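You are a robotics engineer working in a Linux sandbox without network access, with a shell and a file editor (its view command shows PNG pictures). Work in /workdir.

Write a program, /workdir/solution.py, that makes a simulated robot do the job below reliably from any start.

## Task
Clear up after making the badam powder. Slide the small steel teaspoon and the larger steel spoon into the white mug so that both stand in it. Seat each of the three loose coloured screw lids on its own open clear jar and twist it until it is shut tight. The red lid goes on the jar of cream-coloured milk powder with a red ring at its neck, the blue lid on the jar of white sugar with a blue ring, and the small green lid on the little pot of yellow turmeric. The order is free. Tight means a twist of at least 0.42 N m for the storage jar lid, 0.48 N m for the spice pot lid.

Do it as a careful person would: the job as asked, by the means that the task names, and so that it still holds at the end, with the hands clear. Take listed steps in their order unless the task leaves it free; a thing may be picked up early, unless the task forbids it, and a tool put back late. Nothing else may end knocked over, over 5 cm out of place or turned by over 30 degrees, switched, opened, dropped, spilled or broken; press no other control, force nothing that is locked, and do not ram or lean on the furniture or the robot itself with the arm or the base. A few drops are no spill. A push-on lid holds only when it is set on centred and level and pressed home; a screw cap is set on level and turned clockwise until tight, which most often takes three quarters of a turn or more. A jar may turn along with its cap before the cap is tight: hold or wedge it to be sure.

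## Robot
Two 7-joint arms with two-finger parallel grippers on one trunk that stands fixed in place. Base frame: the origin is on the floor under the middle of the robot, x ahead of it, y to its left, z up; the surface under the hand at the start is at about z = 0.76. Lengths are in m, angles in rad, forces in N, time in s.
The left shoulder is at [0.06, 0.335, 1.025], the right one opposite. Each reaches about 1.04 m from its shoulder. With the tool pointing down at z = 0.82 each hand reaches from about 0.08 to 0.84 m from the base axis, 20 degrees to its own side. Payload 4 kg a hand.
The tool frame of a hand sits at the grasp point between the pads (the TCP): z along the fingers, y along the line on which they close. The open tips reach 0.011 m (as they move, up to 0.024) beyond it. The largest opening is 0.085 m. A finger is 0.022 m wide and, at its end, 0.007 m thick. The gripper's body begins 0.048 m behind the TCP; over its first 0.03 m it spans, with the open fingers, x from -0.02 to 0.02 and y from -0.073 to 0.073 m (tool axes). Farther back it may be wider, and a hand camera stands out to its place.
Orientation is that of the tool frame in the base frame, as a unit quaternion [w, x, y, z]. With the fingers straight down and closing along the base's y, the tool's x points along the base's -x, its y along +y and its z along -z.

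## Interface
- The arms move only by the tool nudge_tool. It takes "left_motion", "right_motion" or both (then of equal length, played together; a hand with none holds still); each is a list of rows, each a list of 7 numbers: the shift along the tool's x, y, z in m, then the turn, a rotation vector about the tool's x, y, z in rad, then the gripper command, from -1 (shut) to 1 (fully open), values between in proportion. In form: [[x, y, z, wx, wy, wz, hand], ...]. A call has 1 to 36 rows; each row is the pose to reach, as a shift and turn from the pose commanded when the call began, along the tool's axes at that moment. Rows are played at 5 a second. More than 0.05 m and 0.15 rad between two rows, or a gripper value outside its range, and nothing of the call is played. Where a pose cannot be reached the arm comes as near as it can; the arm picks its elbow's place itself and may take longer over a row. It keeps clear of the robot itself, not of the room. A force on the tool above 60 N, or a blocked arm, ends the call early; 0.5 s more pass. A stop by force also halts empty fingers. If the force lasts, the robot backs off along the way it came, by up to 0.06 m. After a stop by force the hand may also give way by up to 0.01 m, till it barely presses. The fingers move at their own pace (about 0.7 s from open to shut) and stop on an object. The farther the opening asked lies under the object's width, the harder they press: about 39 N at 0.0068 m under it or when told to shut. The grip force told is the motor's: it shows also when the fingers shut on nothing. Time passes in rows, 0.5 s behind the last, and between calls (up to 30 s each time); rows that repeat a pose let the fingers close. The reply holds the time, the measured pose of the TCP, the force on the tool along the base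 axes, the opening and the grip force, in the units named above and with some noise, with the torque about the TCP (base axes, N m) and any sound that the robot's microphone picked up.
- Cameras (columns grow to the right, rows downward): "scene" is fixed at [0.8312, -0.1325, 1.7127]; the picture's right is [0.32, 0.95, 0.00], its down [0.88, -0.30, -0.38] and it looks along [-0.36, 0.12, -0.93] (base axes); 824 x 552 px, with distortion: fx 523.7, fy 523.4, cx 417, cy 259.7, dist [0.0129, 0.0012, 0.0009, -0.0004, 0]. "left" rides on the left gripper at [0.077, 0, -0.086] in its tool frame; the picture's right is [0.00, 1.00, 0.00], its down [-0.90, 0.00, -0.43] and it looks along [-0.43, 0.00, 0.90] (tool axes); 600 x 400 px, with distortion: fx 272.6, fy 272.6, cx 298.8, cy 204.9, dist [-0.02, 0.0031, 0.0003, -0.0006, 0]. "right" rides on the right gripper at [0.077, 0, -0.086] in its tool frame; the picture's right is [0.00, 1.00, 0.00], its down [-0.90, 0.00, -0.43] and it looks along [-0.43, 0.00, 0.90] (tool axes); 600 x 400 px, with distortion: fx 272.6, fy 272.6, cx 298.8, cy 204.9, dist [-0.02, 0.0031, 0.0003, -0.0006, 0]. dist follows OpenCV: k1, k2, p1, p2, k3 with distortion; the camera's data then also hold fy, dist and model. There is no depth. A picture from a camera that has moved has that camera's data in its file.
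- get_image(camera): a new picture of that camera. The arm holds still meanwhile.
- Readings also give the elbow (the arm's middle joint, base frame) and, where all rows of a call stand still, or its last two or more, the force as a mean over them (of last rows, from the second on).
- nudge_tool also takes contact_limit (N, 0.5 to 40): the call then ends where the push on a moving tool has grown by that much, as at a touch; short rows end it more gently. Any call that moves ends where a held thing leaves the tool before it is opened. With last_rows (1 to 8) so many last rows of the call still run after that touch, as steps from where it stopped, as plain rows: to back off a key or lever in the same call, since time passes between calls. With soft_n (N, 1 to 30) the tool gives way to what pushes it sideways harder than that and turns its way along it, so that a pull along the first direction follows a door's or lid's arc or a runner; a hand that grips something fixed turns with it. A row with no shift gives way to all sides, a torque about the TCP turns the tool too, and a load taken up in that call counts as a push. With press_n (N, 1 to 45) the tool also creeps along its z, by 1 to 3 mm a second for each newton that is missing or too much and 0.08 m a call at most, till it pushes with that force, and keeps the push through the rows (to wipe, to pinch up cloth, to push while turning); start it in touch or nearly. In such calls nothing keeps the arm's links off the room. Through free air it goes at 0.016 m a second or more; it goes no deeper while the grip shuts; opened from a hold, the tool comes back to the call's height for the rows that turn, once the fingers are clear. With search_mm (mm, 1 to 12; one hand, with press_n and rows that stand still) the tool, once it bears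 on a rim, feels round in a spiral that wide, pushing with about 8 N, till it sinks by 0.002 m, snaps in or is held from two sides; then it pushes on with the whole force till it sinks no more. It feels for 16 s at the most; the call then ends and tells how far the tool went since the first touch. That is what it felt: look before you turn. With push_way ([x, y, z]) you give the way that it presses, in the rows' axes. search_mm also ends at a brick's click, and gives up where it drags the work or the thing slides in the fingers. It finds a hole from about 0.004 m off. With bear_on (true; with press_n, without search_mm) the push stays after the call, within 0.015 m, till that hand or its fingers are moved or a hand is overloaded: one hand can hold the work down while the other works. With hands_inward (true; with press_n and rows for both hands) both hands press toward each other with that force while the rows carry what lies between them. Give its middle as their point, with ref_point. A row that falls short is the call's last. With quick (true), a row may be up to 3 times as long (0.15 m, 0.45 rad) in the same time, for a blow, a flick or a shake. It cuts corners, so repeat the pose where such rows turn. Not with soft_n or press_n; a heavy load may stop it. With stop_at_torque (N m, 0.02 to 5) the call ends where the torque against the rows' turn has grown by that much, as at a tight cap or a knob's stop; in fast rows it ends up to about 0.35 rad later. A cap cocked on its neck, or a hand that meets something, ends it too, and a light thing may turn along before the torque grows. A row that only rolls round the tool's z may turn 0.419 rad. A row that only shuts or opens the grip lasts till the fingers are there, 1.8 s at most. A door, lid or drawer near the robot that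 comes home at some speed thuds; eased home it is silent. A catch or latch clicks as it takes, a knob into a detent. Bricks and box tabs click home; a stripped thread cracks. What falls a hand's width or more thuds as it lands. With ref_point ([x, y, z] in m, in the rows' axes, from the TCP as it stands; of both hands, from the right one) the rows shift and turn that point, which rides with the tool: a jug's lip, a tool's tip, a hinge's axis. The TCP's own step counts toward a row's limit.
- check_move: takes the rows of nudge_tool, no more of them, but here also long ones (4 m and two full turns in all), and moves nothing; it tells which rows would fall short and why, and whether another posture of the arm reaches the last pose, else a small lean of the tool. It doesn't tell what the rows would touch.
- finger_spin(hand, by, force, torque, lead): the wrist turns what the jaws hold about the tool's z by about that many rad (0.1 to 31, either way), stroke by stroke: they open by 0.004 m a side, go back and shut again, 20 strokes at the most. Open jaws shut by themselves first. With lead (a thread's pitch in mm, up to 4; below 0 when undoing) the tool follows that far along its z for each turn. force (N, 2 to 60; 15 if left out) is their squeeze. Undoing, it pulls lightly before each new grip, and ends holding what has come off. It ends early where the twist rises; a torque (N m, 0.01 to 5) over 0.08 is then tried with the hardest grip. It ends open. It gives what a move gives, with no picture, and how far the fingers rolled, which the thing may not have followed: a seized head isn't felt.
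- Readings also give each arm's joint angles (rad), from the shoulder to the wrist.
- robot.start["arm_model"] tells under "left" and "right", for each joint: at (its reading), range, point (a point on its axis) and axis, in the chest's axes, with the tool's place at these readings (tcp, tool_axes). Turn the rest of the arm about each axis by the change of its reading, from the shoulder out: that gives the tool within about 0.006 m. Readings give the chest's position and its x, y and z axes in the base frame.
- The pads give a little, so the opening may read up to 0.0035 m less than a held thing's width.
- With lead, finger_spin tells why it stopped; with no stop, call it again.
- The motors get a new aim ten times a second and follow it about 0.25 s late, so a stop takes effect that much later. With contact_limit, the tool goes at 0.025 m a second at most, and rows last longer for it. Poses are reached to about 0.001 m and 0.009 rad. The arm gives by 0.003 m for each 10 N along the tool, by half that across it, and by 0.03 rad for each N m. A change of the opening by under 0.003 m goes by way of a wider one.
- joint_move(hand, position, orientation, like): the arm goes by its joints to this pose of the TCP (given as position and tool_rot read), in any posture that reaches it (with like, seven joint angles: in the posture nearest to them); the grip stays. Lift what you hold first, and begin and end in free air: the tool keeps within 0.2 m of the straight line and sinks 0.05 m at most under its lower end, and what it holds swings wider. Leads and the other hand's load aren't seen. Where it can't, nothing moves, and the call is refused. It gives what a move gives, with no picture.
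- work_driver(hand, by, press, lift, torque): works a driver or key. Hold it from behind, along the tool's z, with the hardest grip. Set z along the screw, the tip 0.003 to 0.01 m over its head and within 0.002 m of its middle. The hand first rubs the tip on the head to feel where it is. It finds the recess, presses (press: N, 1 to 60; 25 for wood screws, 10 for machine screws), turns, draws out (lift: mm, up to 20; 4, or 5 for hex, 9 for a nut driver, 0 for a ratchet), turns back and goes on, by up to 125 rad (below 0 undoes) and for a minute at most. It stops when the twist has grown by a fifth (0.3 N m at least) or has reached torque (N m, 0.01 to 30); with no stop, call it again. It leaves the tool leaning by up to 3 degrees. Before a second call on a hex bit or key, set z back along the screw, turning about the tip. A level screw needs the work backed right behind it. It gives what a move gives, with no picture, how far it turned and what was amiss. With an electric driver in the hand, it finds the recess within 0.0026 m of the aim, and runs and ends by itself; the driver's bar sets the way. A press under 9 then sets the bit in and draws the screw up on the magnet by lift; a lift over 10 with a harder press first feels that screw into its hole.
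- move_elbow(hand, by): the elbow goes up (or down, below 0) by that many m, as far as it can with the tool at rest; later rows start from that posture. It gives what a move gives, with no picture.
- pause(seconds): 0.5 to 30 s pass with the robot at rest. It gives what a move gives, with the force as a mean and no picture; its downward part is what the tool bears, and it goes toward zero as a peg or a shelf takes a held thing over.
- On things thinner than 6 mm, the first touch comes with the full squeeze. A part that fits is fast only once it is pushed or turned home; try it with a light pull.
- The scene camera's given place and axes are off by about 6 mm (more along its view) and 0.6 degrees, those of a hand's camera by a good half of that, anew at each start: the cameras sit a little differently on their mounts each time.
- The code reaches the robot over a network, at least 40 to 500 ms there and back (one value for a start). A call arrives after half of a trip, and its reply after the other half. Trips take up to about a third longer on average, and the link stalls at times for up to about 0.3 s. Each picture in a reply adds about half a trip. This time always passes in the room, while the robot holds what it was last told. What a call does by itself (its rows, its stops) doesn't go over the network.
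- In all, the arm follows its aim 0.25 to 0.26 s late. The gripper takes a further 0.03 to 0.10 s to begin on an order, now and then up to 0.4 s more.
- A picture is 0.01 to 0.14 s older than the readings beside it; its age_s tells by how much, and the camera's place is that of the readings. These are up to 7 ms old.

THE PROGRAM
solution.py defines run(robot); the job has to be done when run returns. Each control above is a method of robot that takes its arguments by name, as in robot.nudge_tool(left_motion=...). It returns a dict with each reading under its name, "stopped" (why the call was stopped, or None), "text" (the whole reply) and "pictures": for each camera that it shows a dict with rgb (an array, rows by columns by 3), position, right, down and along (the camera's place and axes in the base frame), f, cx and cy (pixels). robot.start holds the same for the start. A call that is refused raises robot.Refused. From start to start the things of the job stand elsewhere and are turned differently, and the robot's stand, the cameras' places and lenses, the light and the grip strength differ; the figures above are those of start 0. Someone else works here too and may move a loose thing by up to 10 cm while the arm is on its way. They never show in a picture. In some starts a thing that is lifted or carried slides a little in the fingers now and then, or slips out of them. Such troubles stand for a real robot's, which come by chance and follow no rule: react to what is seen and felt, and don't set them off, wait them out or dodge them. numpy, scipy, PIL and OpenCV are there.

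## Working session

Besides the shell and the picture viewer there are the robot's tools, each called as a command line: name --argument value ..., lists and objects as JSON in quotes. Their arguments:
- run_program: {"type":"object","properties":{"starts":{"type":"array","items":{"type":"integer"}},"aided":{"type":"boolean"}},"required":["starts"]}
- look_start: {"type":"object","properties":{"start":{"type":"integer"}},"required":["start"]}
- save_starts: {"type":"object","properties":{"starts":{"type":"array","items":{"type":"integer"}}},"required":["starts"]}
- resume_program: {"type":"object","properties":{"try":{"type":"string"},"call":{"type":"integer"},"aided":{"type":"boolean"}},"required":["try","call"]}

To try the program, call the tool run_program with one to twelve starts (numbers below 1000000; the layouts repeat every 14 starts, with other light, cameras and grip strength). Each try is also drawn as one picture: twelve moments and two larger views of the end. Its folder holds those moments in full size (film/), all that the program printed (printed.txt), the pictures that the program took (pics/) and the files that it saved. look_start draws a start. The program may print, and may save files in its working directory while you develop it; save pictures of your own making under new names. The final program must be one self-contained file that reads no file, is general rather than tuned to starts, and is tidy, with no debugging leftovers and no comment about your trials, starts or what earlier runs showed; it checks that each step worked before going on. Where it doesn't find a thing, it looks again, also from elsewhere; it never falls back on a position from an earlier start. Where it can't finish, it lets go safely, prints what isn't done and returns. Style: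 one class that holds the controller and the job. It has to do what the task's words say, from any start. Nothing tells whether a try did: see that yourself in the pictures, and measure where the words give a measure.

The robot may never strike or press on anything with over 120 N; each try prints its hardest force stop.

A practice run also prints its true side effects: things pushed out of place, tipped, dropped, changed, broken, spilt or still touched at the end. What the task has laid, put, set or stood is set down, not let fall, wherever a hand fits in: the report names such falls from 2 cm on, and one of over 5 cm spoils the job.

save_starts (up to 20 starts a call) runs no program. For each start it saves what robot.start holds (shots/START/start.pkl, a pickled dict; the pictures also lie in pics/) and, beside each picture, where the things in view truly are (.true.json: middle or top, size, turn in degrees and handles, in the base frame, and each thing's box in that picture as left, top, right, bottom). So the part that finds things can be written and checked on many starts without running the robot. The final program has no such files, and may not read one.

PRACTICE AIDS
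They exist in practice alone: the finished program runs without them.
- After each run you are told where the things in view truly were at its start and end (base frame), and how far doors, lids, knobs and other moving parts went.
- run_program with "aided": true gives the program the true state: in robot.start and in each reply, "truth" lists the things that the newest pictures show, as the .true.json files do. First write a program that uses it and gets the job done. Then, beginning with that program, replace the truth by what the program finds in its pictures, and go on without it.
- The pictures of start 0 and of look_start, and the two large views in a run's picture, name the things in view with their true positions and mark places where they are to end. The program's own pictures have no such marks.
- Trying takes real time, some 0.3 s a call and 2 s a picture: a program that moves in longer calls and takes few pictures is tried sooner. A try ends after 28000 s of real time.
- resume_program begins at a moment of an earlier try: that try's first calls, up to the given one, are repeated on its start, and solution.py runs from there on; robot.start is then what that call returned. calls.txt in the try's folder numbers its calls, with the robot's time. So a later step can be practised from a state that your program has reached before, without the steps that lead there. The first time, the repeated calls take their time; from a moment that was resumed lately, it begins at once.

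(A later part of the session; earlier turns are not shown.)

```bash
cd /workdir; cat src/d_job.py
```

```text
    # ------------------------------------------------------------- any thing

    def still_there(self, hand, name):
        """Look at a thing from a hand; False if it lies too far off for the plan that is in hand."""
        before = self.place[name]
        self.find(hand, name)
        return not self.differ(self.place[name], before)

    def reach_for(self, name, make_plan, hover):
        """Bring an open hand to hover over a thing, planning anew whenever the thing has moved."""
        for _ in range(5):
            plan = make_plan(name)
            if not plan:
                self.unseen.add(name)
                raise RuntimeError(f"no way was found to handle the {name}")
            self.park(OTHER[plan.hand])
            self.withdraw(plan.hand)
            self.opening[plan.hand] = FULL_OPEN
            self.travel(plan.hand, plan.q[0])
            low = shifted(plan.path[1], UP * hover)
            self.sink(plan.hand, (plan.path[0] + low) / 2)
            if self.still_there(plan.hand, name):
                self.sink(plan.hand, low)
                if self.still_there(plan.hand, name):
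                    return plan
        raise RuntimeError(f"the {name} does not stay in place")

    def well_inside(self):
        """How far ahead the nearest lid first lay: from there on, a thing is safe from the table's near edge."""
        return min(place[0] for place in self.bare.values())

    def holds(self, hand, thinnest):
        return self.state[hand + "_opening"] > thinnest and self.state[hand + "_grasp_force"] > 5

    def carrying(self, hand):
        return hand in self.load and self.holds(hand, self.load[hand].thinnest)

    def carry_back(self, hand):
        """Bring what a hand still carries over the place that it was taken from."""
        if self.carrying(hand):
            load, here = self.load[hand], self.pose(hand)
            with suppress(RuntimeError):
                self.move(hand, at_height(here, max(here[2], load.home[2])), step=0.02)
            if load.posture is not None:
                self.travel(hand, load.posture, load.balls)
            self.move(hand, load.home, step=0.03)

    def set_down(self, hand):
        """Lower what a hand still carries until something bears it."""
        if self.carrying(hand):
            self.move(hand, at_height(self.pose(hand), TABLE), contact_limit=4)

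    def release(self, hand):
        self.load.pop(hand, None)
        if self.state[hand + "_grasp_force"] > 2 or self.opening[hand] == SHUT:
            self.set_grip(hand, min(FULL_OPEN, self.state[hand + "_opening"] + 0.02))

    # ------------------------------------------------------------------ lids

    @staticmethod
    def lid_on_tool(jar, pitch):
        """Where the middle of a lid's top lies, in tool axes, when it is gripped at a pitch."""
        grip = pinch_pose(np.array([0.008 * np.sin(pitch), 0.0, 0.0015]), 0.0, pitch, 2 * jar.lid_radius)
        return (UP * LID_HEIGHT - grip[:3]) @ attitude(0.0, pitch)

    def seat_point(self, colour):
        """The middle of a lid's top when it sits on its jar."""
        return np.r_[self.place[colour + " jar"], TABLE + JARS[colour].rim + SEATED]

    def plan_capping(self, hand, colour, pitches, holding=False):
        """How a hand fetches a lid, shows its jar to the camera, seats the lid and turns one stroke.

        A far jar takes a leaning hand and shorter strokes.
        """
        jar, seat = JARS[colour], self.seat_point(colour)
        fetching = not holding and colour not in self.capped
        options = []
        for pitch, sweep, middle in itertools.product(pitches, (2.7, 1.8, 1.3), (0.0, -0.5, 0.5)):
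            on_tool = self.lid_on_tool(jar, pitch)
            yaw = self.heading(hand, seat) + middle + sweep / 2
            view = pose_for(np.r_[(seat - 0.074 * level(yaw))[:2], TABLE + CARRY], yaw, pitch, on_tool)
            stroke = [pose_for(seat, yaw - sweep * share, pitch, on_tool) for share in (0, 0.5, 1)]
            if colour in self.capped:
                lead = [shifted(stroke[0], UP * 0.11)]
            else:
                lead = [view, pose_for(seat + UP * 0.02, yaw, pitch + jar.tilt, on_tool)]
            for pick_turn in (0.0, -0.6, 0.6, -1.2, 1.2, -1.9, -2.6) if fetching else (0.0,):
                fetch = []
                if fetching:
                    lid = np.r_[self.place[colour + " lid"], TABLE + LID_HEIGHT]
                    grip = pose_for(lid, yaw + pick_turn, pitch, on_tool)
                    fetch = [at_height(grip, TRANSIT), grip, at_height(grip, view[2])]
                options.append(Record(cost=4 * pitch + 0.5 * (2.7 - sweep) + 0.4 * abs(middle) + 0.15 * abs(pick_turn),
                                      path=fetch + lead + stroke + [shifted(stroke[-1], UP * 0.02)],
                                      view=view, yaw=yaw, pitch=pitch, sweep=sweep))
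        plan = self.plan(hand, options, hand_shape(jar.opening), [colour + " lid", colour + " jar"], holding)
        if plan:
            plan.hold = self.plan_hold(colour, plan)
        return plan if plan and plan.hold else None

    def plan_hold(self, colour, capping):
        """How the free hand comes in from the side and pinches the jar under the capping hand."""
        jar, hand = JARS[colour], OTHER[capping.hand]
        axis = np.r_[self.place[colour + " jar"], TABLE + jar.hold_height]
        options = []
        swings = (0, -0.08, 0.08, -0.16, 0.16, -0.26, 0.26, -0.4, 0.4, -0.6, 0.6)
        for swing, steep, lane, far in itertools.product(swings, (0.0, 0.25), (0.0, -0.035, 0.035), (0.2, 0.15)):
            yaw, pitch = self.heading(hand, axis) + swing, jar.hold_pitch
            legs = [(far, lane, TRANSIT - axis[2], 0.95 - steep), (0.115, lane, 0.075, 1.15 - steep),
                    (0.075, 0.6 * lane, 0.012, pitch - 0.1 - steep / 2), (0.045, 0.0, 0.0, pitch),
                    (jar.hold_short, 0.0, 0.0, pitch)]
            path = [np.r_[axis - short * level(yaw) + side * level(yaw + np.pi / 2) + rise * UP, yaw, lean]
                    for short, side, rise, lean in legs]
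            options.append(Record(cost=1.5 * abs(swing) + steep + 10 * abs(lane) - 8 * (far - 0.2), path=path))
        stroke = capping.q[capping.marks[-4]:capping.marks[-2] + 1]
        capper = self.balls(capping.hand, stroke, hand_shape(2 * jar.lid_radius))
        return self.plan(hand, options, hand_shape(jar.opening), [colour + " jar", colour + " lid"], other=capper)

    def plan_lid(self, name):
        """The better hand's plan for a lid, with an upright hand if either can do it so."""
        colour = name.split()[0]
        for pitches in ((0.0,), (0.1, 0.2), (0.3, 0.4, 0.5)):
            plans = [plan for plan in (self.plan_capping(hand, colour, pitches) for hand in OTHER) if plan]
            if plans:
                return min(plans, key=lambda plan: plan.cost + plan.hold.cost)
        return None

    def grip_lid(self, hand, name, yaw, pitch):
        """From just above, lower the fingers round a lid on the table or on its jar and shut them."""
        jar = JARS[name.split()[0]]
        self.opening[hand] = jar.opening
        for _ in range(5):
            top = np.r_[self.place[name], TABLE + self.circle(name).height]
            grip = pose_for(top, yaw, pitch, self.lid_on_tool(jar, pitch))
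            self.settle(hand, shifted(grip, UP * 0.02))
            self.move(hand, grip, contact_limit=3)
            if self.measured(hand)[0][2] < grip[2] + 0.004:
                self.set_grip(hand, SHUT)
                if self.holds(hand, 2 * jar.lid_radius - 0.006):
                    return
                self.set_grip(hand, jar.opening)
            self.move(hand, shifted(grip, UP * 0.04), step=0.015, rest=2)
            if not self.still_there(hand, name):
                break
        raise RuntimeError(f"the fingers did not get hold of the {name.split()[0]} lid")

    def lift_lid(self, hand, colour, height):
        """Raise a gripped lid straight up, till the tool is at a height."""
        here = self.pose(hand)
        self.load[hand] = Record(home=at_height(here, height), posture=None,
                                 thinnest=2 * JARS[colour].lid_radius - 0.008)
        self.place.pop(colour + " lid", None)
        self.capped.discard(colour)
        self.move(hand, shifted(here, UP * 0.01), self.load[hand].home, step=0.025)

    def plan_turning_over(self, hand, name):
        """How a hand takes an upturned lid leaning far back, and leans far ahead to stand it past its balance."""
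        jar, lid = JARS[name.split()[0]], np.r_[self.place[name], TABLE + LID_HEIGHT / 2]
        middle = self.lid_on_tool(jar, TAKE_UPTURNED) - (UP * LID_HEIGHT / 2) @ attitude(0.0, TAKE_UPTURNED)
        tipped = jar.tip_over - TAKE_UPTURNED
        height = jar.lid_radius * np.sin(tipped) - LID_HEIGHT / 2 * np.cos(tipped)
        options = []
        for first, last, ahead, aside in itertools.product((-2.6, -2.1, -1.6, 1.6, 2.1, 2.6), (0, -0.5, 0.5, -1, 1),
                                                           (0, 0.08), (0, -0.08, 0.08, -0.16, 0.16)):
            spot = np.array([self.well_inside() + ahead, lid[1] + aside, TABLE + height])
            grip = pose_for(lid, self.heading(hand, lid) + first, TAKE_UPTURNED, middle)
            edge = pose_for(spot, self.heading(hand, spot) + last, jar.tip_over, middle)
            upright = at_height((grip + edge) / 2, TABLE + CARRY)
            options.append(Record(cost=5 * np.linalg.norm(spot - lid) + 0.5 * abs(last) - 0.5 * (abs(first) - 2.6),
                                  path=[at_height(grip, TRANSIT), grip, shifted(grip, UP * 0.08), upright,
                                        shifted(edge, UP * 0.08), edge,
                                        shifted(edge, UP * 0.02 - 0.07 * level(edge[3]))]))
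        return self.plan(hand, options, hand_shape(jar.opening, [(*middle, jar.lid_radius)]), [name])

    def turn_over(self, colour):
        """Tip a lid that lies upside down back onto its skirt."""
        name = colour + " lid"
        for hand in OTHER:
            self.park(hand)
        plan = cheapest(self.plan_turning_over(hand, name) for hand in OTHER)
        if not plan:
            raise RuntimeError(f"no way was found to turn the {name} over")
        hand, (_, grip, lifted, upright, above, edge, away) = plan.hand, plan.path
        self.opening[hand] = JARS[colour].opening
        self.travel(hand, plan.q[0])
        self.grip_lid(hand, name, *grip[3:])
        self.lift_lid(hand, colour, lifted[2])
        self.move(hand, upright, above, shifted(edge, UP * 0.02), step=0.025)
        self.move(hand, shifted(edge, -UP * 0.006), contact_limit=2)
        self.release(hand)
        self.move(hand, away, step=0.008)

    def find_jar(self, colour, plan):
        """With the lid in hand, measure where its jar stands. Returns the plan, renewed if the jar has moved."""
        hand, name = plan.hand, colour + " jar"
        for _ in range(4):
            self.move(hand, plan.view, step=0.03, rest=3)
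            if not self.carrying(hand):
                raise RuntimeError(f"the {colour} lid has left the fingers")
            if self.still_there(hand, name):
                return plan
            plan = self.plan_capping(hand, colour, (plan.pitch,), holding=True)
            if not plan:
                break
        raise RuntimeError(f"the {name} has moved out of this hand's reach")

    def hook_lid(self, colour, plan):
        """Hook the low side of the tilted lid's skirt behind the neck, level the lid and lower it till it touches.

        The skirt draws the jar under the lid's middle on the way.
        """
        hand, jar, ahead = plan.hand, JARS[colour], level(plan.yaw)
        on_tool, pitch = self.find_held_lid(hand, colour, plan.pitch)
        skirt = jar.lid_radius - 0.003
        hook = on_tool - np.array([skirt, 0.0, LID_HEIGHT]) @ attitude(0.0, pitch)
        edge = np.r_[self.place[colour + " jar"], TABLE + jar.rim - 0.0035] - skirt * ahead
        behind = pose_for(edge - 0.005 * ahead, plan.yaw, pitch + jar.tilt, hook)
        flat = pose_for(edge + 0.0035 * ahead, plan.yaw, pitch, hook)
        self.settle(hand, shifted(behind, UP * 0.014))
        self.move(hand, behind, shifted(behind, 0.0085 * ahead), flat, step=0.0025, turn=0.03, rest=1)
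        self.load[hand].home = flat
        self.move(hand, shifted(flat, -UP * 0.015), contact_limit=3)
        self.capped.add(colour)

    def seated(self, colour, plan):
        """Press the lid down on its jar; True if it comes to rest as low as the neck lets it go."""
        hand = plan.hand
        self.move(hand, self.pose(hand), rest=4, **self.pressing(hand, 6))
        on_tool, _ = self.find_held_lid(hand, colour, plan.pitch)
        position, axes = self.measured(hand)
        top = position + axes @ on_tool
        if not -0.01 < top[2] - self.seat_point(colour)[2] < 0.0035:
            return False
        self.place[colour + " jar"] = top[:2]
        self.load.pop(hand, None)
        return True

    def seat_lid(self, colour, plan):
        """Set the gripped lid level on its jar's neck, unless it sits there. Returns the plan that it came to use."""
        if colour in self.capped and self.seated(colour, plan):
            return plan
        for _ in range(3):
            self.lift_lid(plan.hand, colour, plan.view[2])
            plan = self.find_jar(colour, plan)
            self.hook_lid(colour, plan)
            if self.seated(colour, plan):
                return plan
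        raise RuntimeError(f"the {colour} lid does not seat on its jar")

    def pressing(self, hand, force):
        """Arguments of a move that keeps a push straight down."""
        return dict(press_n=force, push_way=(-UP @ self.aim[hand][1]).tolist())

    def hold_jar(self, colour, plan):
        """Pinch the jar with the free hand; if it is too wide for that, set the open fingertips against it."""
        jar = JARS[colour]
        plan.hold = self.plan_hold(colour, plan) or plan.hold
        hand, path = plan.hold.hand, plan.hold.path
        self.opening[hand] = jar.opening
        self.travel(hand, plan.hold.q[0])
        self.way_in[hand] = path
        self.move(hand, *path[:3], step=0.03)
        self.settle(hand, path[3])
        self.move(hand, path[4], contact_limit=3)
        if np.linalg.norm(self.measured(hand)[0] - path[4][:3]) > 0.014:
            raise RuntimeError(f"the fingers do not get round the {colour} jar")
        if not jar.wedged:
            self.set_grip(hand, SHUT)
            if not self.holds(hand, 2 * jar.radius - 0.007):
                raise RuntimeError(f"the fingers get no hold on the {colour} jar")

    def wedge(self, colour, plan, force):
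        """Draw a wide jar by its lid into the V between the other hand's fingertips, until it bears with a force."""
        outward = level(plan.hold.path[-1][3])
        for _ in range(5 * JARS[colour].wedged):
            pushes = [np.dot(self.state[hand + "_wrist_force"], outward) for hand in (plan.hand, plan.hold.hand)]
< truncated lines 277-412 >
...est=2)

    # ---------------------------------------------------------------- spoons

    def spoon_grip(self, name, hold):
        """The pose that pinches a spoon's handle on the table.

        A hold says how far along from the handle's end, with how much lean, and how far askew:
        at 0 the camera is on the side of the handle's end, at half a turn on the side of the bowl.
        """
        x, y, yaw = self.place[name]
        point = np.array([x, y, TABLE]) + (hold.along - SPOONS[name].length / 2) * level(yaw)
        return pinch_pose(point, yaw + np.pi + hold.askew, hold.lean, hold.opening)

    @staticmethod
    def spoon_on_tool(name, hold):
        """Balls in tool axes that cover a held spoon, from its tip over its middle to its handle's end."""
        spoon, way = SPOONS[name], np.sign(np.cos(hold.askew))
        line = np.array([[way * (hold.along - spoon.length * share), 0, 0.011] for share in (1, 0.8, 0.5, 0.25, 0)])
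        line = (line - pinch_pose(np.zeros(3), 0.0, hold.lean, SPOON_OPENING)[:3]) @ attitude(0.0, hold.lean)
        return np.c_[line, [0.008, spoon.width / 2, 0.01, 0.008, 0.008]]

    def plan_pinch(self, hand, name, alongs, width, leans, askews):
        """The best hold on a part of a spoon for which a hand has room; alongs come in the order of preference."""
        options = []
        for (rank, along), lean, askew in itertools.product(enumerate(alongs), leans, askews):
            hold = Record(cost=0.4 * rank + 3 * abs(np.sin(askew)), along=along, lean=lean, askew=askew,
                          width=width, opening=width + 0.023 + 0.019 * abs(np.tan(askew)))
            grip = self.spoon_grip(name, hold)
            hold.path = [at_height(grip, TRANSIT + 0.02), grip]
            options.append(hold)
        return self.plan(hand, options, hand_shape(max(hold.opening for hold in options)), [name])

    def standing_path(self, tip, aside, yaw, pitch):
        """Poses that show the mug to the camera and bring a spoon's tip over its mouth and to its floor."""
        middle, side = np.r_[self.place["mug"], TABLE], aside * level(yaw + np.pi / 2)
        points = [middle + side / 2 + UP * CARRY, middle + side / 2 + UP * (MUG.rim + 0.015),
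                  middle + side - 0.058 * np.cos(pitch) * level(yaw) + UP * MUG.floor]
        view = at_height(np.r_[middle - 0.16 * level(yaw), yaw, 0.8], pose_for(points[0], yaw, 0.8, tip)[2] + 0.01)
        return [view] + [pose_for(point, yaw, pitch, tip) for point in points]

    def plan_standing(self, name, hold):
        balls, options = self.spoon_on_tool(name, hold), []
        for swing, slant in itertools.product((0, -0.25, 0.25, -0.5, 0.5, -0.8, 0.8), (0.3, 0.18, 0.42)):
            yaw, pitch = self.heading(hold.hand, self.place["mug"]) + swing, np.pi / 2 - slant
            path = self.standing_path(balls[0, :3], SPOONS[name].side, yaw, pitch)
            path[-1][2] += 0.012  # the last bit is felt
            path.append(shifted(path[-1], -0.04 * attitude(yaw, pitch)[:, 2]))
            options.append(Record(cost=abs(swing) + 3 * abs(slant - 0.3), path=path, tip=balls[0, :3]))
        return self.plan(hold.hand, options, hand_shape(0.02, balls), ["mug"])

    def plan_spoon(self, name):
        """An upright hold on the handle, by either hand, with which a spoon can be stood in the mug.

        The farther from its end, the higher the handle arches and the deeper it lies in the fingers.
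        """
        spoon = SPOONS[name]
        for along in spoon.grips:
            holds = [self.plan_pinch(hand, name, [along], spoon.handle, [0.0], (0.0, -0.15, 0.15)) for hand in OTHER]
            pairs = [(hold, self.plan_standing(name, hold)) for hold in holds if hold]
            costs = [(hold.cost + standing.cost, hold) for hold, standing in pairs if standing]
            if costs:
                return min(costs, key=lambda pair: pair[0])[1]
        return None

    def tried_here(self, name):
        """How far along and with what lean a spoon has been tried where it now lies."""
        return [hold for hold, place in self.tried[name] if not self.differ(place, self.place[name])]

    def plan_any_hold(self, name):
        """The most upright hold not yet tried, anywhere on a spoon; best square on and near its middle."""
        spoon = SPOONS[name]
        handle, bowl = spoon.length * np.array([0.53, 0.43, 0.63, 0.33, 0.23, 0.13, 0.07]), [0.84 * spoon.length]
        kinds = ((handle, spoon.handle, (0.0, 0.3)), (bowl, spoon.width, (0.0, 0.3)),
                 (handle, spoon.handle, (0.6,)), (handle, spoon.handle, (0.9,)))
        for lean, (part, width, offs) in itertools.product(np.linspace(0, 1, 6), kinds):
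            alongs = [along for along in part if (along, lean) not in self.tried_here(name)]
            askews = {turn + side * off for turn in (0.0, np.pi) for side in (-1, 1) for off in offs}
            hold = alongs and cheapest(self.plan_pinch(hand, name, alongs, width, {lean, -lean}, askews)
                                       for hand in OTHER)
            if hold:
                return hold
        return None

    def take_spoon(self, name, make_plan):
        """Feel the fingertips down onto the table on both sides of a spoon, ease them shut and lift it."""
        def plan_and_note(name):
            hold = make_plan(name)
            if hold:
                self.tried[name].append(((hold.along, abs(hold.lean)), self.place[name]))
            return hold

        hold = self.reach_for(name, plan_and_note, hover=0.11)
        hand, grip = hold.hand, self.spoon_grip(name, hold)
        self.set_grip(hand, hold.opening)
        self.sink(hand, shifted(grip, UP * 0.02))
        self.settle(hand, shifted(grip, UP * 0.02))
        self.move(hand, shifted(grip, -UP * 0.008), contact_limit=2)
        if self.measured(hand)[0][2] > grip[2] + 0.003:
            raise RuntimeError(f"the fingers did not get down beside the {name}")
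        growth = (fingertip(hold.width) - fingertip(hold.opening)) * np.cos(hold.lean)
        if growth > 0.002:
            self.move(hand, shifted(self.pose(hand), UP * (growth - 0.001)))
        for spare in (0.008, 0.003, -0.001, -0.005):
            with suppress(RuntimeError):  # a first light touch may be reported as a lost hold
                self.set_grip(hand, hold.width + spare)
        self.set_grip(hand, SHUT)
        self.load[hand] = Record(home=at_height(grip, hold.path[0][2]), posture=None, thinnest=0.0015,
                                 balls=self.spoon_on_tool(name, hold), origin=self.place.pop(name))
        self.lift_spoon(hand, name)
        return hold

    def lift_spoon(self, hand, name):
        """Raise a pinched spoon, and where there is room take it in from the table's near edge on the way."""
        load = self.load[hand]
        self.move(hand, shifted(self.pose(hand), UP * 0.015), step=0.006)
        if not self.carrying(hand):
            raise RuntimeError(f"the fingers missed the {name}")
        load.width = self.state[hand + "_opening"]
        inward = level(0.0) * max(0.0, self.well_inside() - load.origin[0])
        options = [Record(cost=-share, path=[shifted(load.home, share * inward)]) for share in (1.0, 0.5)]
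        way = self.plan(hand, options, hand_shape(load.width, load.balls), from_here=True, least=0.008)
        self.move(hand, way.path[0] if way else load.home, step=0.03)
        load.posture = self.joints(hand)

    def keeps_spoon(self, hand, name):
        """Whether a spoon still lies in the fingers as it was lifted.

        One that has rolled onto its edge may hang down, so it is straightened on the table and lifted again.
        """
        if not self.carrying(hand):
            raise RuntimeError(f"the {name} has left the fingers")
        if self.holds(hand, self.load[hand].width - 0.003):
            return True
        self.carry_back(hand)
        self.set_down(hand)
        self.lift_spoon(hand, name)
        return False

    def lay_aside(self, name):
        """Take a spoon out of a tight spot and lay it crosswise on the free table between the lids' places."""
        hold = self.take_spoon(name, self.plan_any_hold)
        hand, load, options = hold.hand, self.load[hold.hand], []
        spots = {tuple(spot) for a in self.bare.values() for b in self.bare.values() for spot in np.linspace(a, b, 7)}
        for spot, yaw in itertools.product(spots, (-np.pi / 2, np.pi / 2)):
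            pose = pose_for(np.r_[spot, TABLE + 0.011], yaw, hold.lean, load.balls[2, :3])
            options.append(Record(cost=3 * np.linalg.norm((pose - load.home)[:2]),
                                  path=[at_height(pose, load.home[2]), pose]))
        way = self.plan(hand, options, hand_shape(FULL_OPEN, load.balls + [0, 0, 0, 0.035]))
        if not way:
            raise RuntimeError(f"there is no free place for the {name}")
        self.travel(hand, way.q[0], load.balls)
        load.home, load.posture = way.path[0], None
        self.move(hand, shifted(way.path[1], UP * 0.05), step=0.03)
        self.set_down(hand)
        self.release(hand)
        self.move(hand, load.home, step=0.03)
        tip, _, middle = (way.path[1][:3] + load.balls[:3, :3] @ attitude(*way.path[1][3:]).T)[:, :2]
        self.place[name] = np.r_[middle, np.arctan2(*(tip - middle)[::-1])]

    def make_room(self, name):
        """Set the shut jar that is nearest to a hemmed-in spoon aside, to where its lid lay."""
        jars = {colour: self.place[colour + " jar"] for colour in JARS if colour in self.done}
        distances = {colour: np.linalg.norm(place - self.place[name][:2]) for colour, place in jars.items()
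                     if self.differ(place, self.bare[colour + " lid"])}
        colour = min(distances, key=distances.get, default=None)
        if not colour or distances[colour] > 0.25:
            self.unseen.add(name)
            raise RuntimeError(f"no way was found to handle the {name}")
        self.homes.setdefault(colour, jars[colour])
        self.shift_jar(colour, self.bare[colour + " lid"])
        self.let_go()

    def slide_in(self, name, hold):
        """Carry the held spoon to the mug, lower it until it is felt to be at the bottom, and let go.

        Where the other spoon bars the way, it is tried more to one side or the other.
        """
        hand = hold.hand
        for aside in SPOONS[name].side * np.array([1, -1, 1.3, 0, -1.3, 1]):
            standing = self.plan_standing(name, hold)
            if not standing:
                raise RuntimeError("this hand cannot reach into the mug")
            self.keeps_spoon(hand, name)
            self.travel(hand, standing.q[0], self.load[hand].balls)
            if not (self.keeps_spoon(hand, name) and self.still_there(hand, "mug")):
                continue
            view, above, rim, floor = self.standing_path(standing.tip, aside, *standing.path[-1][3:])
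            self.move(hand, above, shifted(rim, UP * 0.01), step=0.03, rest=1)
            touched = self.move(hand, rim, floor, shifted(floor, -UP * 0.015), contact_limit=2)
            if touched and self.measured(hand)[0][2] < floor[2] + 0.025:
                break
            self.move(hand, rim, above, view, step=0.02)
            if not touched:
                raise RuntimeError(f"the {name} is held too short to reach the mug's floor")
        else:
            raise RuntimeError(f"the {name} does not go into the mug")
        del self.load[hand]
        self.done.add(name)
        self.set_grip(hand, SPOONS[name].handle + 0.011)
        self.move(hand, shifted(self.pose(hand), UP * 0.012), step=0.004, rest=1)
        self.withdraw(hand, ["mug"])

    def stand_spoon(self, name):
        """Put a spoon into the mug. However it got there, it is in if it darkens a part of the mug's mouth."""
        before = self.mug_mouth()
        if len(self.tried_here(name)) >= 2 or not self.plan_spoon(name):
            if not self.plan_any_hold(name):
                self.make_room(name)
            self.lay_aside(name)
        hold = self.take_spoon(name, self.plan_spoon)
        try:
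            self.slide_in(name, hold)
        finally:
            self.let_go()
            after = self.mug_mouth()
            if before and after and not self.differ(before.place, after.place):
                darkened = np.mean(after.shade < 0.85 * before.shade) > 0.015
                (self.done.add if darkened else self.done.discard)(name)

    # --------------------------------------------------------- the whole job

    def let_go(self):
        """Put down or release whatever the hands hold, and bring them clear, the one at a jar's side first."""
        hands = sorted(OTHER, key=lambda hand: -abs(self.pose(hand)[4]))
        for step, hand in itertools.product((self.carry_back, self.set_down, self.release, self.park), hands):
            try:
                step(hand)
            except RuntimeError as trouble:
                print(f"While clearing the hands: {trouble}.")

    def set_aside(self):
        """The colours of the jars that have made room and are not yet back."""
        return [colour for colour, home in self.homes.items() if self.differ(self.place[colour + " jar"], home)]

    def attempt(self, job):
        if len(self.calibrated) < len(OTHER):
            self.calibrate()
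        needed = (job + " jar", job + " lid") if job in JARS else (job, "mug")
        lost = [name for name in needed if name in self.things() and name not in self.place]
        if lost:
            raise RuntimeError(f"the {lost[0]} is nowhere to be seen")
        if job in SPOONS:
            self.stand_spoon(job)
        elif job not in self.done:
            self.close_jar(job)
        else:
            self.shift_jar(job, self.homes[job])

    def work(self):
        """Take the jobs in turn, with a fresh look before each and at the end; jars set aside go back last."""
        tries = dict.fromkeys(JOBS, 0)
        self.let_go()
        for _ in range(TRIES * len(JOBS)):
            try:
                self.survey()
                pending = ([job for job in JOBS if job not in self.done and tries[job] < TRIES]
                           or [colour for colour in self.set_aside() if tries[colour] < TRIES])
                if not pending:
                    break
                job = min(pending, key=lambda job: tries[job] // 3)
                tries[job] += 1
                self.attempt(job)
            except RuntimeError as trouble:
                print(f"Setback: {trouble}.")
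            self.let_go()
        for job in JOBS:
            if job not in self.done:
                print(f"Not done: the {job} " + ("lid is not tight." if job in JARS else "is not in the mug."))
        for colour in self.set_aside():
            print(f"Not done: the {colour} jar is not back in its place.")


def run(robot):
    ClearUp(robot).work()
```

```bash
cd /workdir; cat src/b_motion.py
```

```text
class ClearUp:
    """The controller and the job. A step that fails raises RuntimeError."""

    def __init__(self, robot):
        self.robot = robot
        self.state = robot.start
        self.arms = {hand: self.read_arm(hand) for hand in OTHER}
        self.opening = dict.fromkeys(OTHER, FULL_OPEN)
        self.aim = {hand: self.measured(hand) for hand in OTHER}
        self.mount = {camera: np.zeros(6) for camera in CAMERAS}
        self.cast = {camera: colour_cast(robot.start["pictures"][camera]["rgb"]) for camera in CAMERAS}
        self.calibrated = {}  # the lid on which each hand's camera was calibrated
        self.place = {}      # x, y of each known thing, and for a spoon the yaw toward its bowl
        self.bare = {}       # where each lid was first seen: table that is known to be there
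        self.unseen = set()  # things that were not found at their places
        self.empty = {name: [] for name in SPOONS}  # places at which a close look has found no spoon
        self.tried = {name: [] for name in SPOONS}  # the holds tried on each spoon, and where it lay
        self.homes = {}      # where each jar stood that has been set aside
        self.load = {}       # what each hand carries, and where it came from
        self.way_in = {}     # the poses by which a hand came to a jar's side
        self.capped = set()  # colours whose lid sits on its jar, tight or not
        self.done = set()

    # ------------------------------------------------------------ kinematics

    def read_arm(self, hand):
        model = self.robot.start["arm_model"][hand]
        chest = np.array(self.robot.start["chest position"])
        axis = np.array(model["axis"])
        axis /= np.linalg.norm(axis, axis=1, keepdims=True)
        limits = np.array(model["range"]) + [0.1, -0.1]
        limits[3, 0] = 0.3
        return Record(at=np.array(model["at"]), low=limits[:, 0], high=limits[:, 1], axis=axis,
                      cross=np.cross(np.eye(3), axis[:, None]), point=np.array(model["point"]) + chest,
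                      tcp=np.array(model["tcp"]) + chest, axes=np.array(model["tool_axes"]).T)

    def chain(self, hand, q):
        """Tool position and axes, and each joint's point and axis, for arrays of joint angles."""
        arm = self.arms[hand]
        turn, shift = np.broadcast_to(np.eye(3), q.shape[:-1] + (3, 3)), 0.0
        points, spins = [], []
        for i, cross in enumerate(arm.cross):
            points.append(turn @ arm.point[i] + shift)
            spins.append(turn @ arm.axis[i])
            angle = (q[..., i] - arm.at[i])[..., None, None]
            turn = turn @ (np.eye(3) + np.sin(angle) * cross + (1 - np.cos(angle)) * (cross @ cross))
            shift = points[-1] - turn @ arm.point[i]
        return turn @ arm.tcp + shift, turn @ arm.axes, np.stack(points, -2), np.stack(spins, -2)

    def solve(self, hand, q, poses, steps):
        """Least joint motion from each q to each pose, and whether it gets there."""
        arm = self.arms[hand]
        goal, low, high = attitude(poses[:, 3], poses[:, 4]), np.minimum(arm.low, q), np.maximum(arm.high, q)
        for _ in range(steps):
            tcp, axes, points, spins = self.chain(hand, q)
            error = np.c_[poses[:, :3] - tcp, 0.15 * np.cross(axes, goal, axis=1).sum(2)]
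            reached = (np.linalg.norm(error, axis=1) < 5e-4) & ((axes * goal).sum((1, 2)) > 2)
            jacobian = np.concatenate([np.cross(spins, tcp[:, None] - points), 0.3 * spins], 2)
            for _ in range(2):
                square = jacobian.transpose(0, 2, 1) @ jacobian + 2e-5 * np.eye(6)
                change = (jacobian @ np.linalg.solve(square, error[..., None]))[..., 0]
                jacobian[((q <= low) & (change < 0)) | ((q >= high) & (change > 0))] = 0
            change /= np.maximum(1, np.abs(change).max(1, keepdims=True) / 0.3)
            q = np.clip(q + change, low, high)
        return q, reached

    def heading(self, hand, point):
        """Direction from a hand's shoulder to a point."""
        away = np.asarray(point)[..., :2] - self.arms[hand].point[1, :2]
        return np.arctan2(away[..., 1], away[..., 0])

    def posture(self, hand, poses, swivel):
        """Joint angles for poses, with the elbow up and swung out by about swivel."""
        arm = self.arms[hand]
        sign = arm.axis[0, 2]
        heading = self.heading(hand, poses[:, :3] - 0.3 * attitude(poses[:, 3], poses[:, 4])[..., 2])
        roll = wrap(poses[:, 3] - heading)
        q = np.tile([0.0, 0.6, 0.0, 1.5, 0.0, 1.04, 0.0], (len(poses), 1))
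        q[:, 0], q[:, 2] = sign * heading + 0.6 * swivel, -swivel
        q[:, 5] -= poses[:, 4] * np.cos(roll)
        q[:, 6] = sign * roll
        return self.solve(hand, np.clip(q, arm.low, arm.high), poses, 25)

    # -------------------------------------------------------------- planning

    def obstacles(self, touch=()):
        """The known things as upright cylinders: x, y, radius, height, and 1 if they may be touched."""
        found = [(0.0, 0.0, 0.045, 1.0, 0)]  # the robot's own mast
        for name, place in self.place.items():
            colour, _, kind = name.rpartition(" ")
            if kind == "lid":
                parts = [(place, JARS[colour].lid_radius, LID_HEIGHT)]
            elif kind == "jar":
                parts = [(place, JARS[colour].radius, JARS[colour].rim + SEATED)]
            elif kind == "mug":
                parts = [(place, MUG.radius, MUG.rim)]
                found.append((*place, MUG.handle_reach, MUG.handle_top, 1))
                if "mug" not in touch:
                    parts += [(place, 0.4 * SPOONS[spoon].length, 0.92 * SPOONS[spoon].length)
                              for spoon in SPOONS if spoon in self.done]
            else:
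                half = level(place[2])[:2] * (SPOONS[name].length / 2 - 0.01)
                parts = [(place[:2] + half * s, 0.018 if s > 0.5 else 0.009, 0.015) for s in np.linspace(-1, 1, 9)]
            found += [(*middle, radius, height, name in touch) for middle, radius, height in parts]
        return np.array(found)

    def balls(self, hand, q, shape):
        """The balls that cover a hand and its arm at each row of q, as hand_shape lists them."""
        tcp, axes, points, _ = self.chain(hand, q)
        share = np.linspace(0, 1, 6)[:, None]
        links = [points[:, None, a] * (1 - share) + points[:, None, b] * share for a, b in ((1, 3), (3, 5))]
        on_hand = tcp[:, None] + shape[:, :3] @ axes.transpose(0, 2, 1)
        sizes = np.r_[shape[:, 3:], np.tile([0.056, 0], (12, 1))]
        return np.c_[np.concatenate([on_hand] + links, 1).reshape(-1, 3), np.tile(sizes, (len(q), 1))]

    def other_arm(self, hand):
        other = OTHER[hand]
        return self.balls(other, self.joints(other)[None], hand_shape(self.opening[other]))

    def clearance(self, hand, q, shape, things, other):
        """Least gap, over the rows of q, to the things and the other arm's balls; to the table only if it is tight."""
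        balls = self.balls(hand, q, shape)
        radii, touches = balls[:, 3:4], balls[:, 4:]
        beside = cdist(balls[:, :2], things[:, :2]) - things[:, 2]
        above = balls[:, 2:3] - TABLE - things[:, 3]
        gap = np.where((beside > 0) & (above > 0), np.hypot(beside, above), np.maximum(beside, above))
        table = (balls[:, 2:3] - radii - TABLE + touches).min()
        return min(table if table < 0.003 else 1.0, (gap - radii + touches * things[:, 4]).min(),
                   (cdist(balls[:, :3], other[:, :3]) - radii - other[:, 3]).min())

    def plan(self, hand, options, shape, touch=(), from_here=False, other=None, least=0.003):
        """The cheapest option whose path the arm can follow without touching anything, or None.

        An option has a cost and a path of poses. It comes back with the joint angles along it.
        """
        swivels = (0.0,) if from_here else (0.0, -0.5, 0.5)
        options = [Record(**vars(option), swivel=swivel, hand=hand) for option in options for swivel in swivels]
        paths = np.array([option.path for option in options])
        if from_here:
            q, able = np.tile(self.joints(hand), (len(paths), 1)), np.ones(len(paths), bool)
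            here = np.tile(self.pose(hand, paths[0, 0, 3]), (len(paths), 1, 1))
            paths = np.concatenate([here, paths], 1)
        else:
            q, able = self.posture(hand, paths[:, 0], np.array([option.swivel for option in options]))
        track, marks = [q], [0]
        for start, end in zip(paths.transpose(1, 0, 2), paths.transpose(1, 0, 2)[1:]):
            steps = int(np.ceil((np.abs(end - start) / [0.04, 0.04, 0.03, 0.3, 0.2]).max())) or 1
            for i in range(1, steps + 1):
                q = q.copy()
                if able.any():
                    q[able], able[able] = self.solve(hand, q[able], (start + (end - start) * i / steps)[able], 5)
                track.append(q)
            marks.append(len(track) - 1)
        track = np.stack(track, 1)
        things, other, best = self.obstacles(touch), self.other_arm(hand) if other is None else other, None
        for i in sorted(np.flatnonzero(able), key=lambda i: options[i].cost):
            option = options[i]
            if best and option.cost >= best.cost:
                break
            option.q, option.marks = track[i], marks
            option.gap = self.clearance(hand, track[i, int(from_here):], shape, things, other)
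            room = np.minimum(track[i] - self.arms[hand].low, self.arms[hand].high - track[i]).min()
            option.cost += 120 * max(0.0, 0.018 - option.gap) + 3 * max(0.0, 0.25 - room) + 0.2 * abs(option.swivel)
            if option.gap >= least and (not best or option.cost < best.cost):
                best = option
        return best

    # ---------------------------------------------------------------- moving

    def joints(self, hand):
        return np.array(self.state[hand + "_joint angles"])

    def measured(self, hand):
        w, x, y, z = self.state[hand + "_tool_rot"]
        return np.array(self.state[hand + "_position"]), Rotation.from_quat([x, y, z, w]).as_matrix()

    def pose(self, hand, near_yaw=0.0):
        """The pose that a hand is aimed at, with its yaw within half a turn of near_yaw."""
        position, axes = self.aim[hand]
        yaw = near_yaw + wrap(np.arctan2(axes[0, 1], -axes[1, 1]) - near_yaw)
        return np.r_[position, yaw, np.arctan2(axes[2, 0], -axes[2, 2])]

    def command(self, name, **arguments):
        try:
            self.state = getattr(self.robot, name)(**arguments)
        except self.robot.Refused as refusal:
            raise RuntimeError(f"{name} was refused: {refusal}") from None
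        return self.state["stopped"]

    def levelling(self, hand):
        """The aims that bring the fingers' line back to level where a stop has left it aslant."""
        position, axes = self.aim[hand]
        turn = Rotation.from_matrix(axes.T @ attitude(*self.pose(hand)[3:])).as_rotvec()
        count = int(np.linalg.norm(turn) / 0.07)
        return [(position, axes @ Rotation.from_rotvec(turn * (i + 1) / count).as_matrix()) for i in range(count)]

    def move(self, hand, *path, step=0.04, turn=0.13, rest=0, **feel):
        """Go through poses in straight lines. Returns True if a stop asked for in feel ended it."""
        poses = [self.pose(hand, path[0][3])]
        for goal in path:
            span = goal - poses[-1]
            count = int(np.ceil(max(np.linalg.norm(span[:3]) / step, np.linalg.norm(span[3:]) / turn))) or 1
            poses += [goal - span * (count - i) / count for i in range(1, count + 1)]
        aims = self.levelling(hand) + [(pose[:3], attitude(*pose[3:])) for pose in poses[1:] + [poses[-1]] * rest]
        grip = 2 * self.opening[hand] / FULL_OPEN - 1
        for first in range(0, len(aims), 36):
            origin, axes = self.aim[hand]
            rows = []
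            for aim in aims[first:first + 36]:
                turned = Rotation.from_matrix(axes.T @ aim[1]).as_rotvec()
                rows.append(np.r_[(aim[0] - origin) @ axes, turned, grip].tolist())
                self.aim[hand] = aim
            try:
                stopped = self.command("nudge_tool", **{hand + "_motion": rows}, **feel)
            except RuntimeError:
                self.aim[hand] = origin, axes
                raise
            position, axes = self.measured(hand)
            astray = (np.linalg.norm(position - self.aim[hand][0]) > 0.025
                      or np.trace(axes.T @ self.aim[hand][1]) < 2.97)
            if stopped or astray or "press_n" in feel:
                self.aim[hand] = position, axes
            if stopped and "asked" in stopped:
                return True
            if stopped or astray:
                raise RuntimeError(f"the {hand} hand stopped short: {stopped}")
        return False

    def settle(self, hand, pose):
        """Go to a pose in free air, and take out any offset that earlier touches have left."""
        for _ in range(3):
            self.move(hand, pose, step=0.025, rest=2)
            if np.linalg.norm(self.measured(hand)[0] - pose[:3]) < 0.0017:
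                break
            self.aim[hand] = self.measured(hand)

    def sink(self, hand, pose):
        """Go down to a pose slowly, in case something that is not known stands in the way."""
        if self.move(hand, pose, rest=2, contact_limit=5):
            raise RuntimeError(f"something stands in the {hand} hand's way")

    def set_grip(self, hand, opening):
        """Open or shut the fingers; returns the opening that they come to."""
        self.opening[hand] = opening
        self.move(hand, self.pose(hand))
        return self.state[hand + "_opening"]

    def free_routes(self, hand, goal, load):
        """The ways to a posture, straight or by a raised one, that keep well clear of everything."""
        start = self.joints(hand)
        shape, things, other = hand_shape(self.opening[hand], load), self.obstacles(), self.other_arm(hand)
        routes = [[goal]] + [[start + (goal - start) * share - np.eye(7)[1] * lift, goal]
                             for lift in (0.2, 0.45) for share in (0.5, 0.15, 0.85)]
        gaps = [self.clearance(hand, np.concatenate([np.linspace(a, b, 16)[1:] for a, b in
                                                     zip([start] + route, route)]), shape, things, other)
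                for route in routes]
        return [route for route, gap in zip(routes, gaps) if gap >= np.clip(max(gaps) - 0.003, 0.003, 0.03)]

    def swing(self, hand, q):
        """Go by the joints to a posture; False if the robot finds no way there."""
        position, axes = self.chain(hand, q)[:2]
        x, y, z, w = Rotation.from_matrix(axes).as_quat().tolist()
        try:
            stopped = self.command("joint_move", hand=hand, position=position.tolist(),
                                   orientation=[w, x, y, z], like=q.tolist())
        except RuntimeError:
            return False
        self.aim[hand] = self.measured(hand)
        if stopped:
            raise RuntimeError(f"the {hand} arm stopped on its way: {stopped}")
        return True

    def travel(self, hand, goal, load=()):
        """Go through free air to the posture goal, over whatever stands between."""
        for refused in range(7):
            if np.abs(goal - self.joints(hand)).max() < 0.05:
                return
            routes = self.free_routes(hand, goal, load)
            if routes and all(self.swing(hand, q) for q in routes[refused % len(routes)]):
                return
        raise RuntimeError(f"there is no free way for the {hand} arm")

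    def withdraw(self, hand, touch=()):
        """Bring a hand up to the transit height, by the way it came or else backing out along its fingers."""
        here, way = self.pose(hand), self.way_in.pop(hand, None)
        if here[2] > TRANSIT - 0.01:
            return
        if way:
            depth = np.linalg.norm((here - way[-1])[:3])
            self.move(hand, *[pose for pose in way[-2::-1] if np.linalg.norm((pose - way[-1])[:3]) > depth], way[0],
                      step=0.025)
            return
        inward = -level(self.heading(hand, here))
        options = []
        for back, pull, steepen in itertools.product((0.04, 0.025, 0.06, 0), (0, 0.04, 0.08, 0.14), (0, 0.3, 0.6)):
            out = shifted(here, -back * attitude(*here[3:])[:, 2])
            top = at_height(shifted(out, pull * inward), max(TRANSIT, out[2]))
            top[4] -= steepen * np.clip(here[4], -1, 1)
            half = (out + top) / 2
            half[4] = (out[4] + 2 * top[4]) / 3
            options.append(Record(cost=10 * abs(back - 0.04) + 4 * pull + steepen / 2, path=[out, half, top]))
        way = self.plan(hand, options, hand_shape(self.opening[hand]), touch, from_here=True, least=-1) or options[0]
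        self.move(hand, way.path[0], step=0.02)
        self.move(hand, *way.path[1:])

    def park_posture(self, hand):
        """Beside the robot, out of the other arm's way and of the scene camera's view."""
        shoulder = self.arms[hand].point[1]
        pose = np.array([[shoulder[0] + 0.25, shoulder[1] * 1.35, 1.06, 0.0, 0.25]])
        return self.posture(hand, pose, np.zeros(1))[0][0]

    def park(self, hand):
        self.withdraw(hand)
        self.travel(hand, self.park_posture(hand))
```

```bash
cd /workdir; ls runs | tail -30; cat dev/build.sh dev/ed.py dev/resume.py dev/calls.py /tmp/sp.py
```

```text
044_start440012
044_start52004
044_start551013
044_start63005
044_start74006
044_start85007
044_start96008
045_start0
045_start2
046_start4
046_start5
046_start7
046_start9
047_start1
047_start11
047_start7
047_start8
048_start30002
049_start600012
049_start600113
049_start600214
049_start600315
049_start600416
049_start600517
049_start600618
049_start600719
049_start600820
049_start600921
049_start601022
049_start601123
#!/bin/bash
cd /workdir; cat src/a_head.py src/a_vision.py <(printf "\n\n") src/b_motion.py src/c_see.py src/d_job.py "$@" > solution.py; python3 -m py_compile solution.py && echo built $(wc -l < solution.py)
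def sub(f, a, b):
    f = '/workdir/src/' + f; s = open(f).read(); assert s.count(a) == 1, (f, a, s.count(a)); open(f, 'w').write(s.replace(a, b))
def swap(f, start, end, new):
    f = '/workdir/src/' + f; s = open(f).read(); a = s.index(start); b = s.index(end, a) if end else len(s)
    open(f, 'w').write(s[:a] + new + s[b:])


class Resumed(Logged):
    """Logged controller that can start in the middle of a try; places come from the truth."""
    def __init__(self, robot, start):
        if 'arm_model' not in robot.start:
            robot.start['arm_model'] = pickle.load(open(f'/workdir/shots/{start}/start.pkl', 'rb'))['arm_model']
        super().__init__(robot)
    def sync(self):
        self.look('scene')
        for n, t in self.true.items():
            self.place[n] = np.r_[t['centre'][:2], np.radians(t['yaw'])] if n in SPOONS else np.array(t['centre'][:2])
    def both(self, tag=''):
        s = self.state
        dbg('      ', tag, *[f"{h[0]}: p={np.array(s[h+'_position'])} F={s[h+'_wrist_force']} T={s[h+'_wrist_torque']}" for h in OTHER])
"""usage: calls.py RUN_DIR first last : the calls of a try with their durations and pictures"""
import glob, sys
d = '/workdir/runs/' + sys.argv[1]
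P = sorted(f.split('/')[-1][:-4] for f in glob.glob(d + '/pics/*.png'))[3:]
k = 0; out = []; last = 0
for l in map(str.split, open(d + '/calls.txt')):
    t = float(l[1]); s = f"{l[0]}{l[3][0]}({t-last:.1f})"; last = t
    if l[3] == 'get_image': s = f'{l[0]}={P[k]}@{t:.0f}'; k += 1
    if int(sys.argv[2]) <= int(l[0]) <= int(sys.argv[3]): out.append(s)
print(' '.join(out))


def run(robot):
    global JOBS
    c = Logged(robot)
    JOBS = ("teaspoon", "spoon") if c.true['mug']['centre'][1] < 0.12 else ("spoon", "teaspoon")
    c.work()
```

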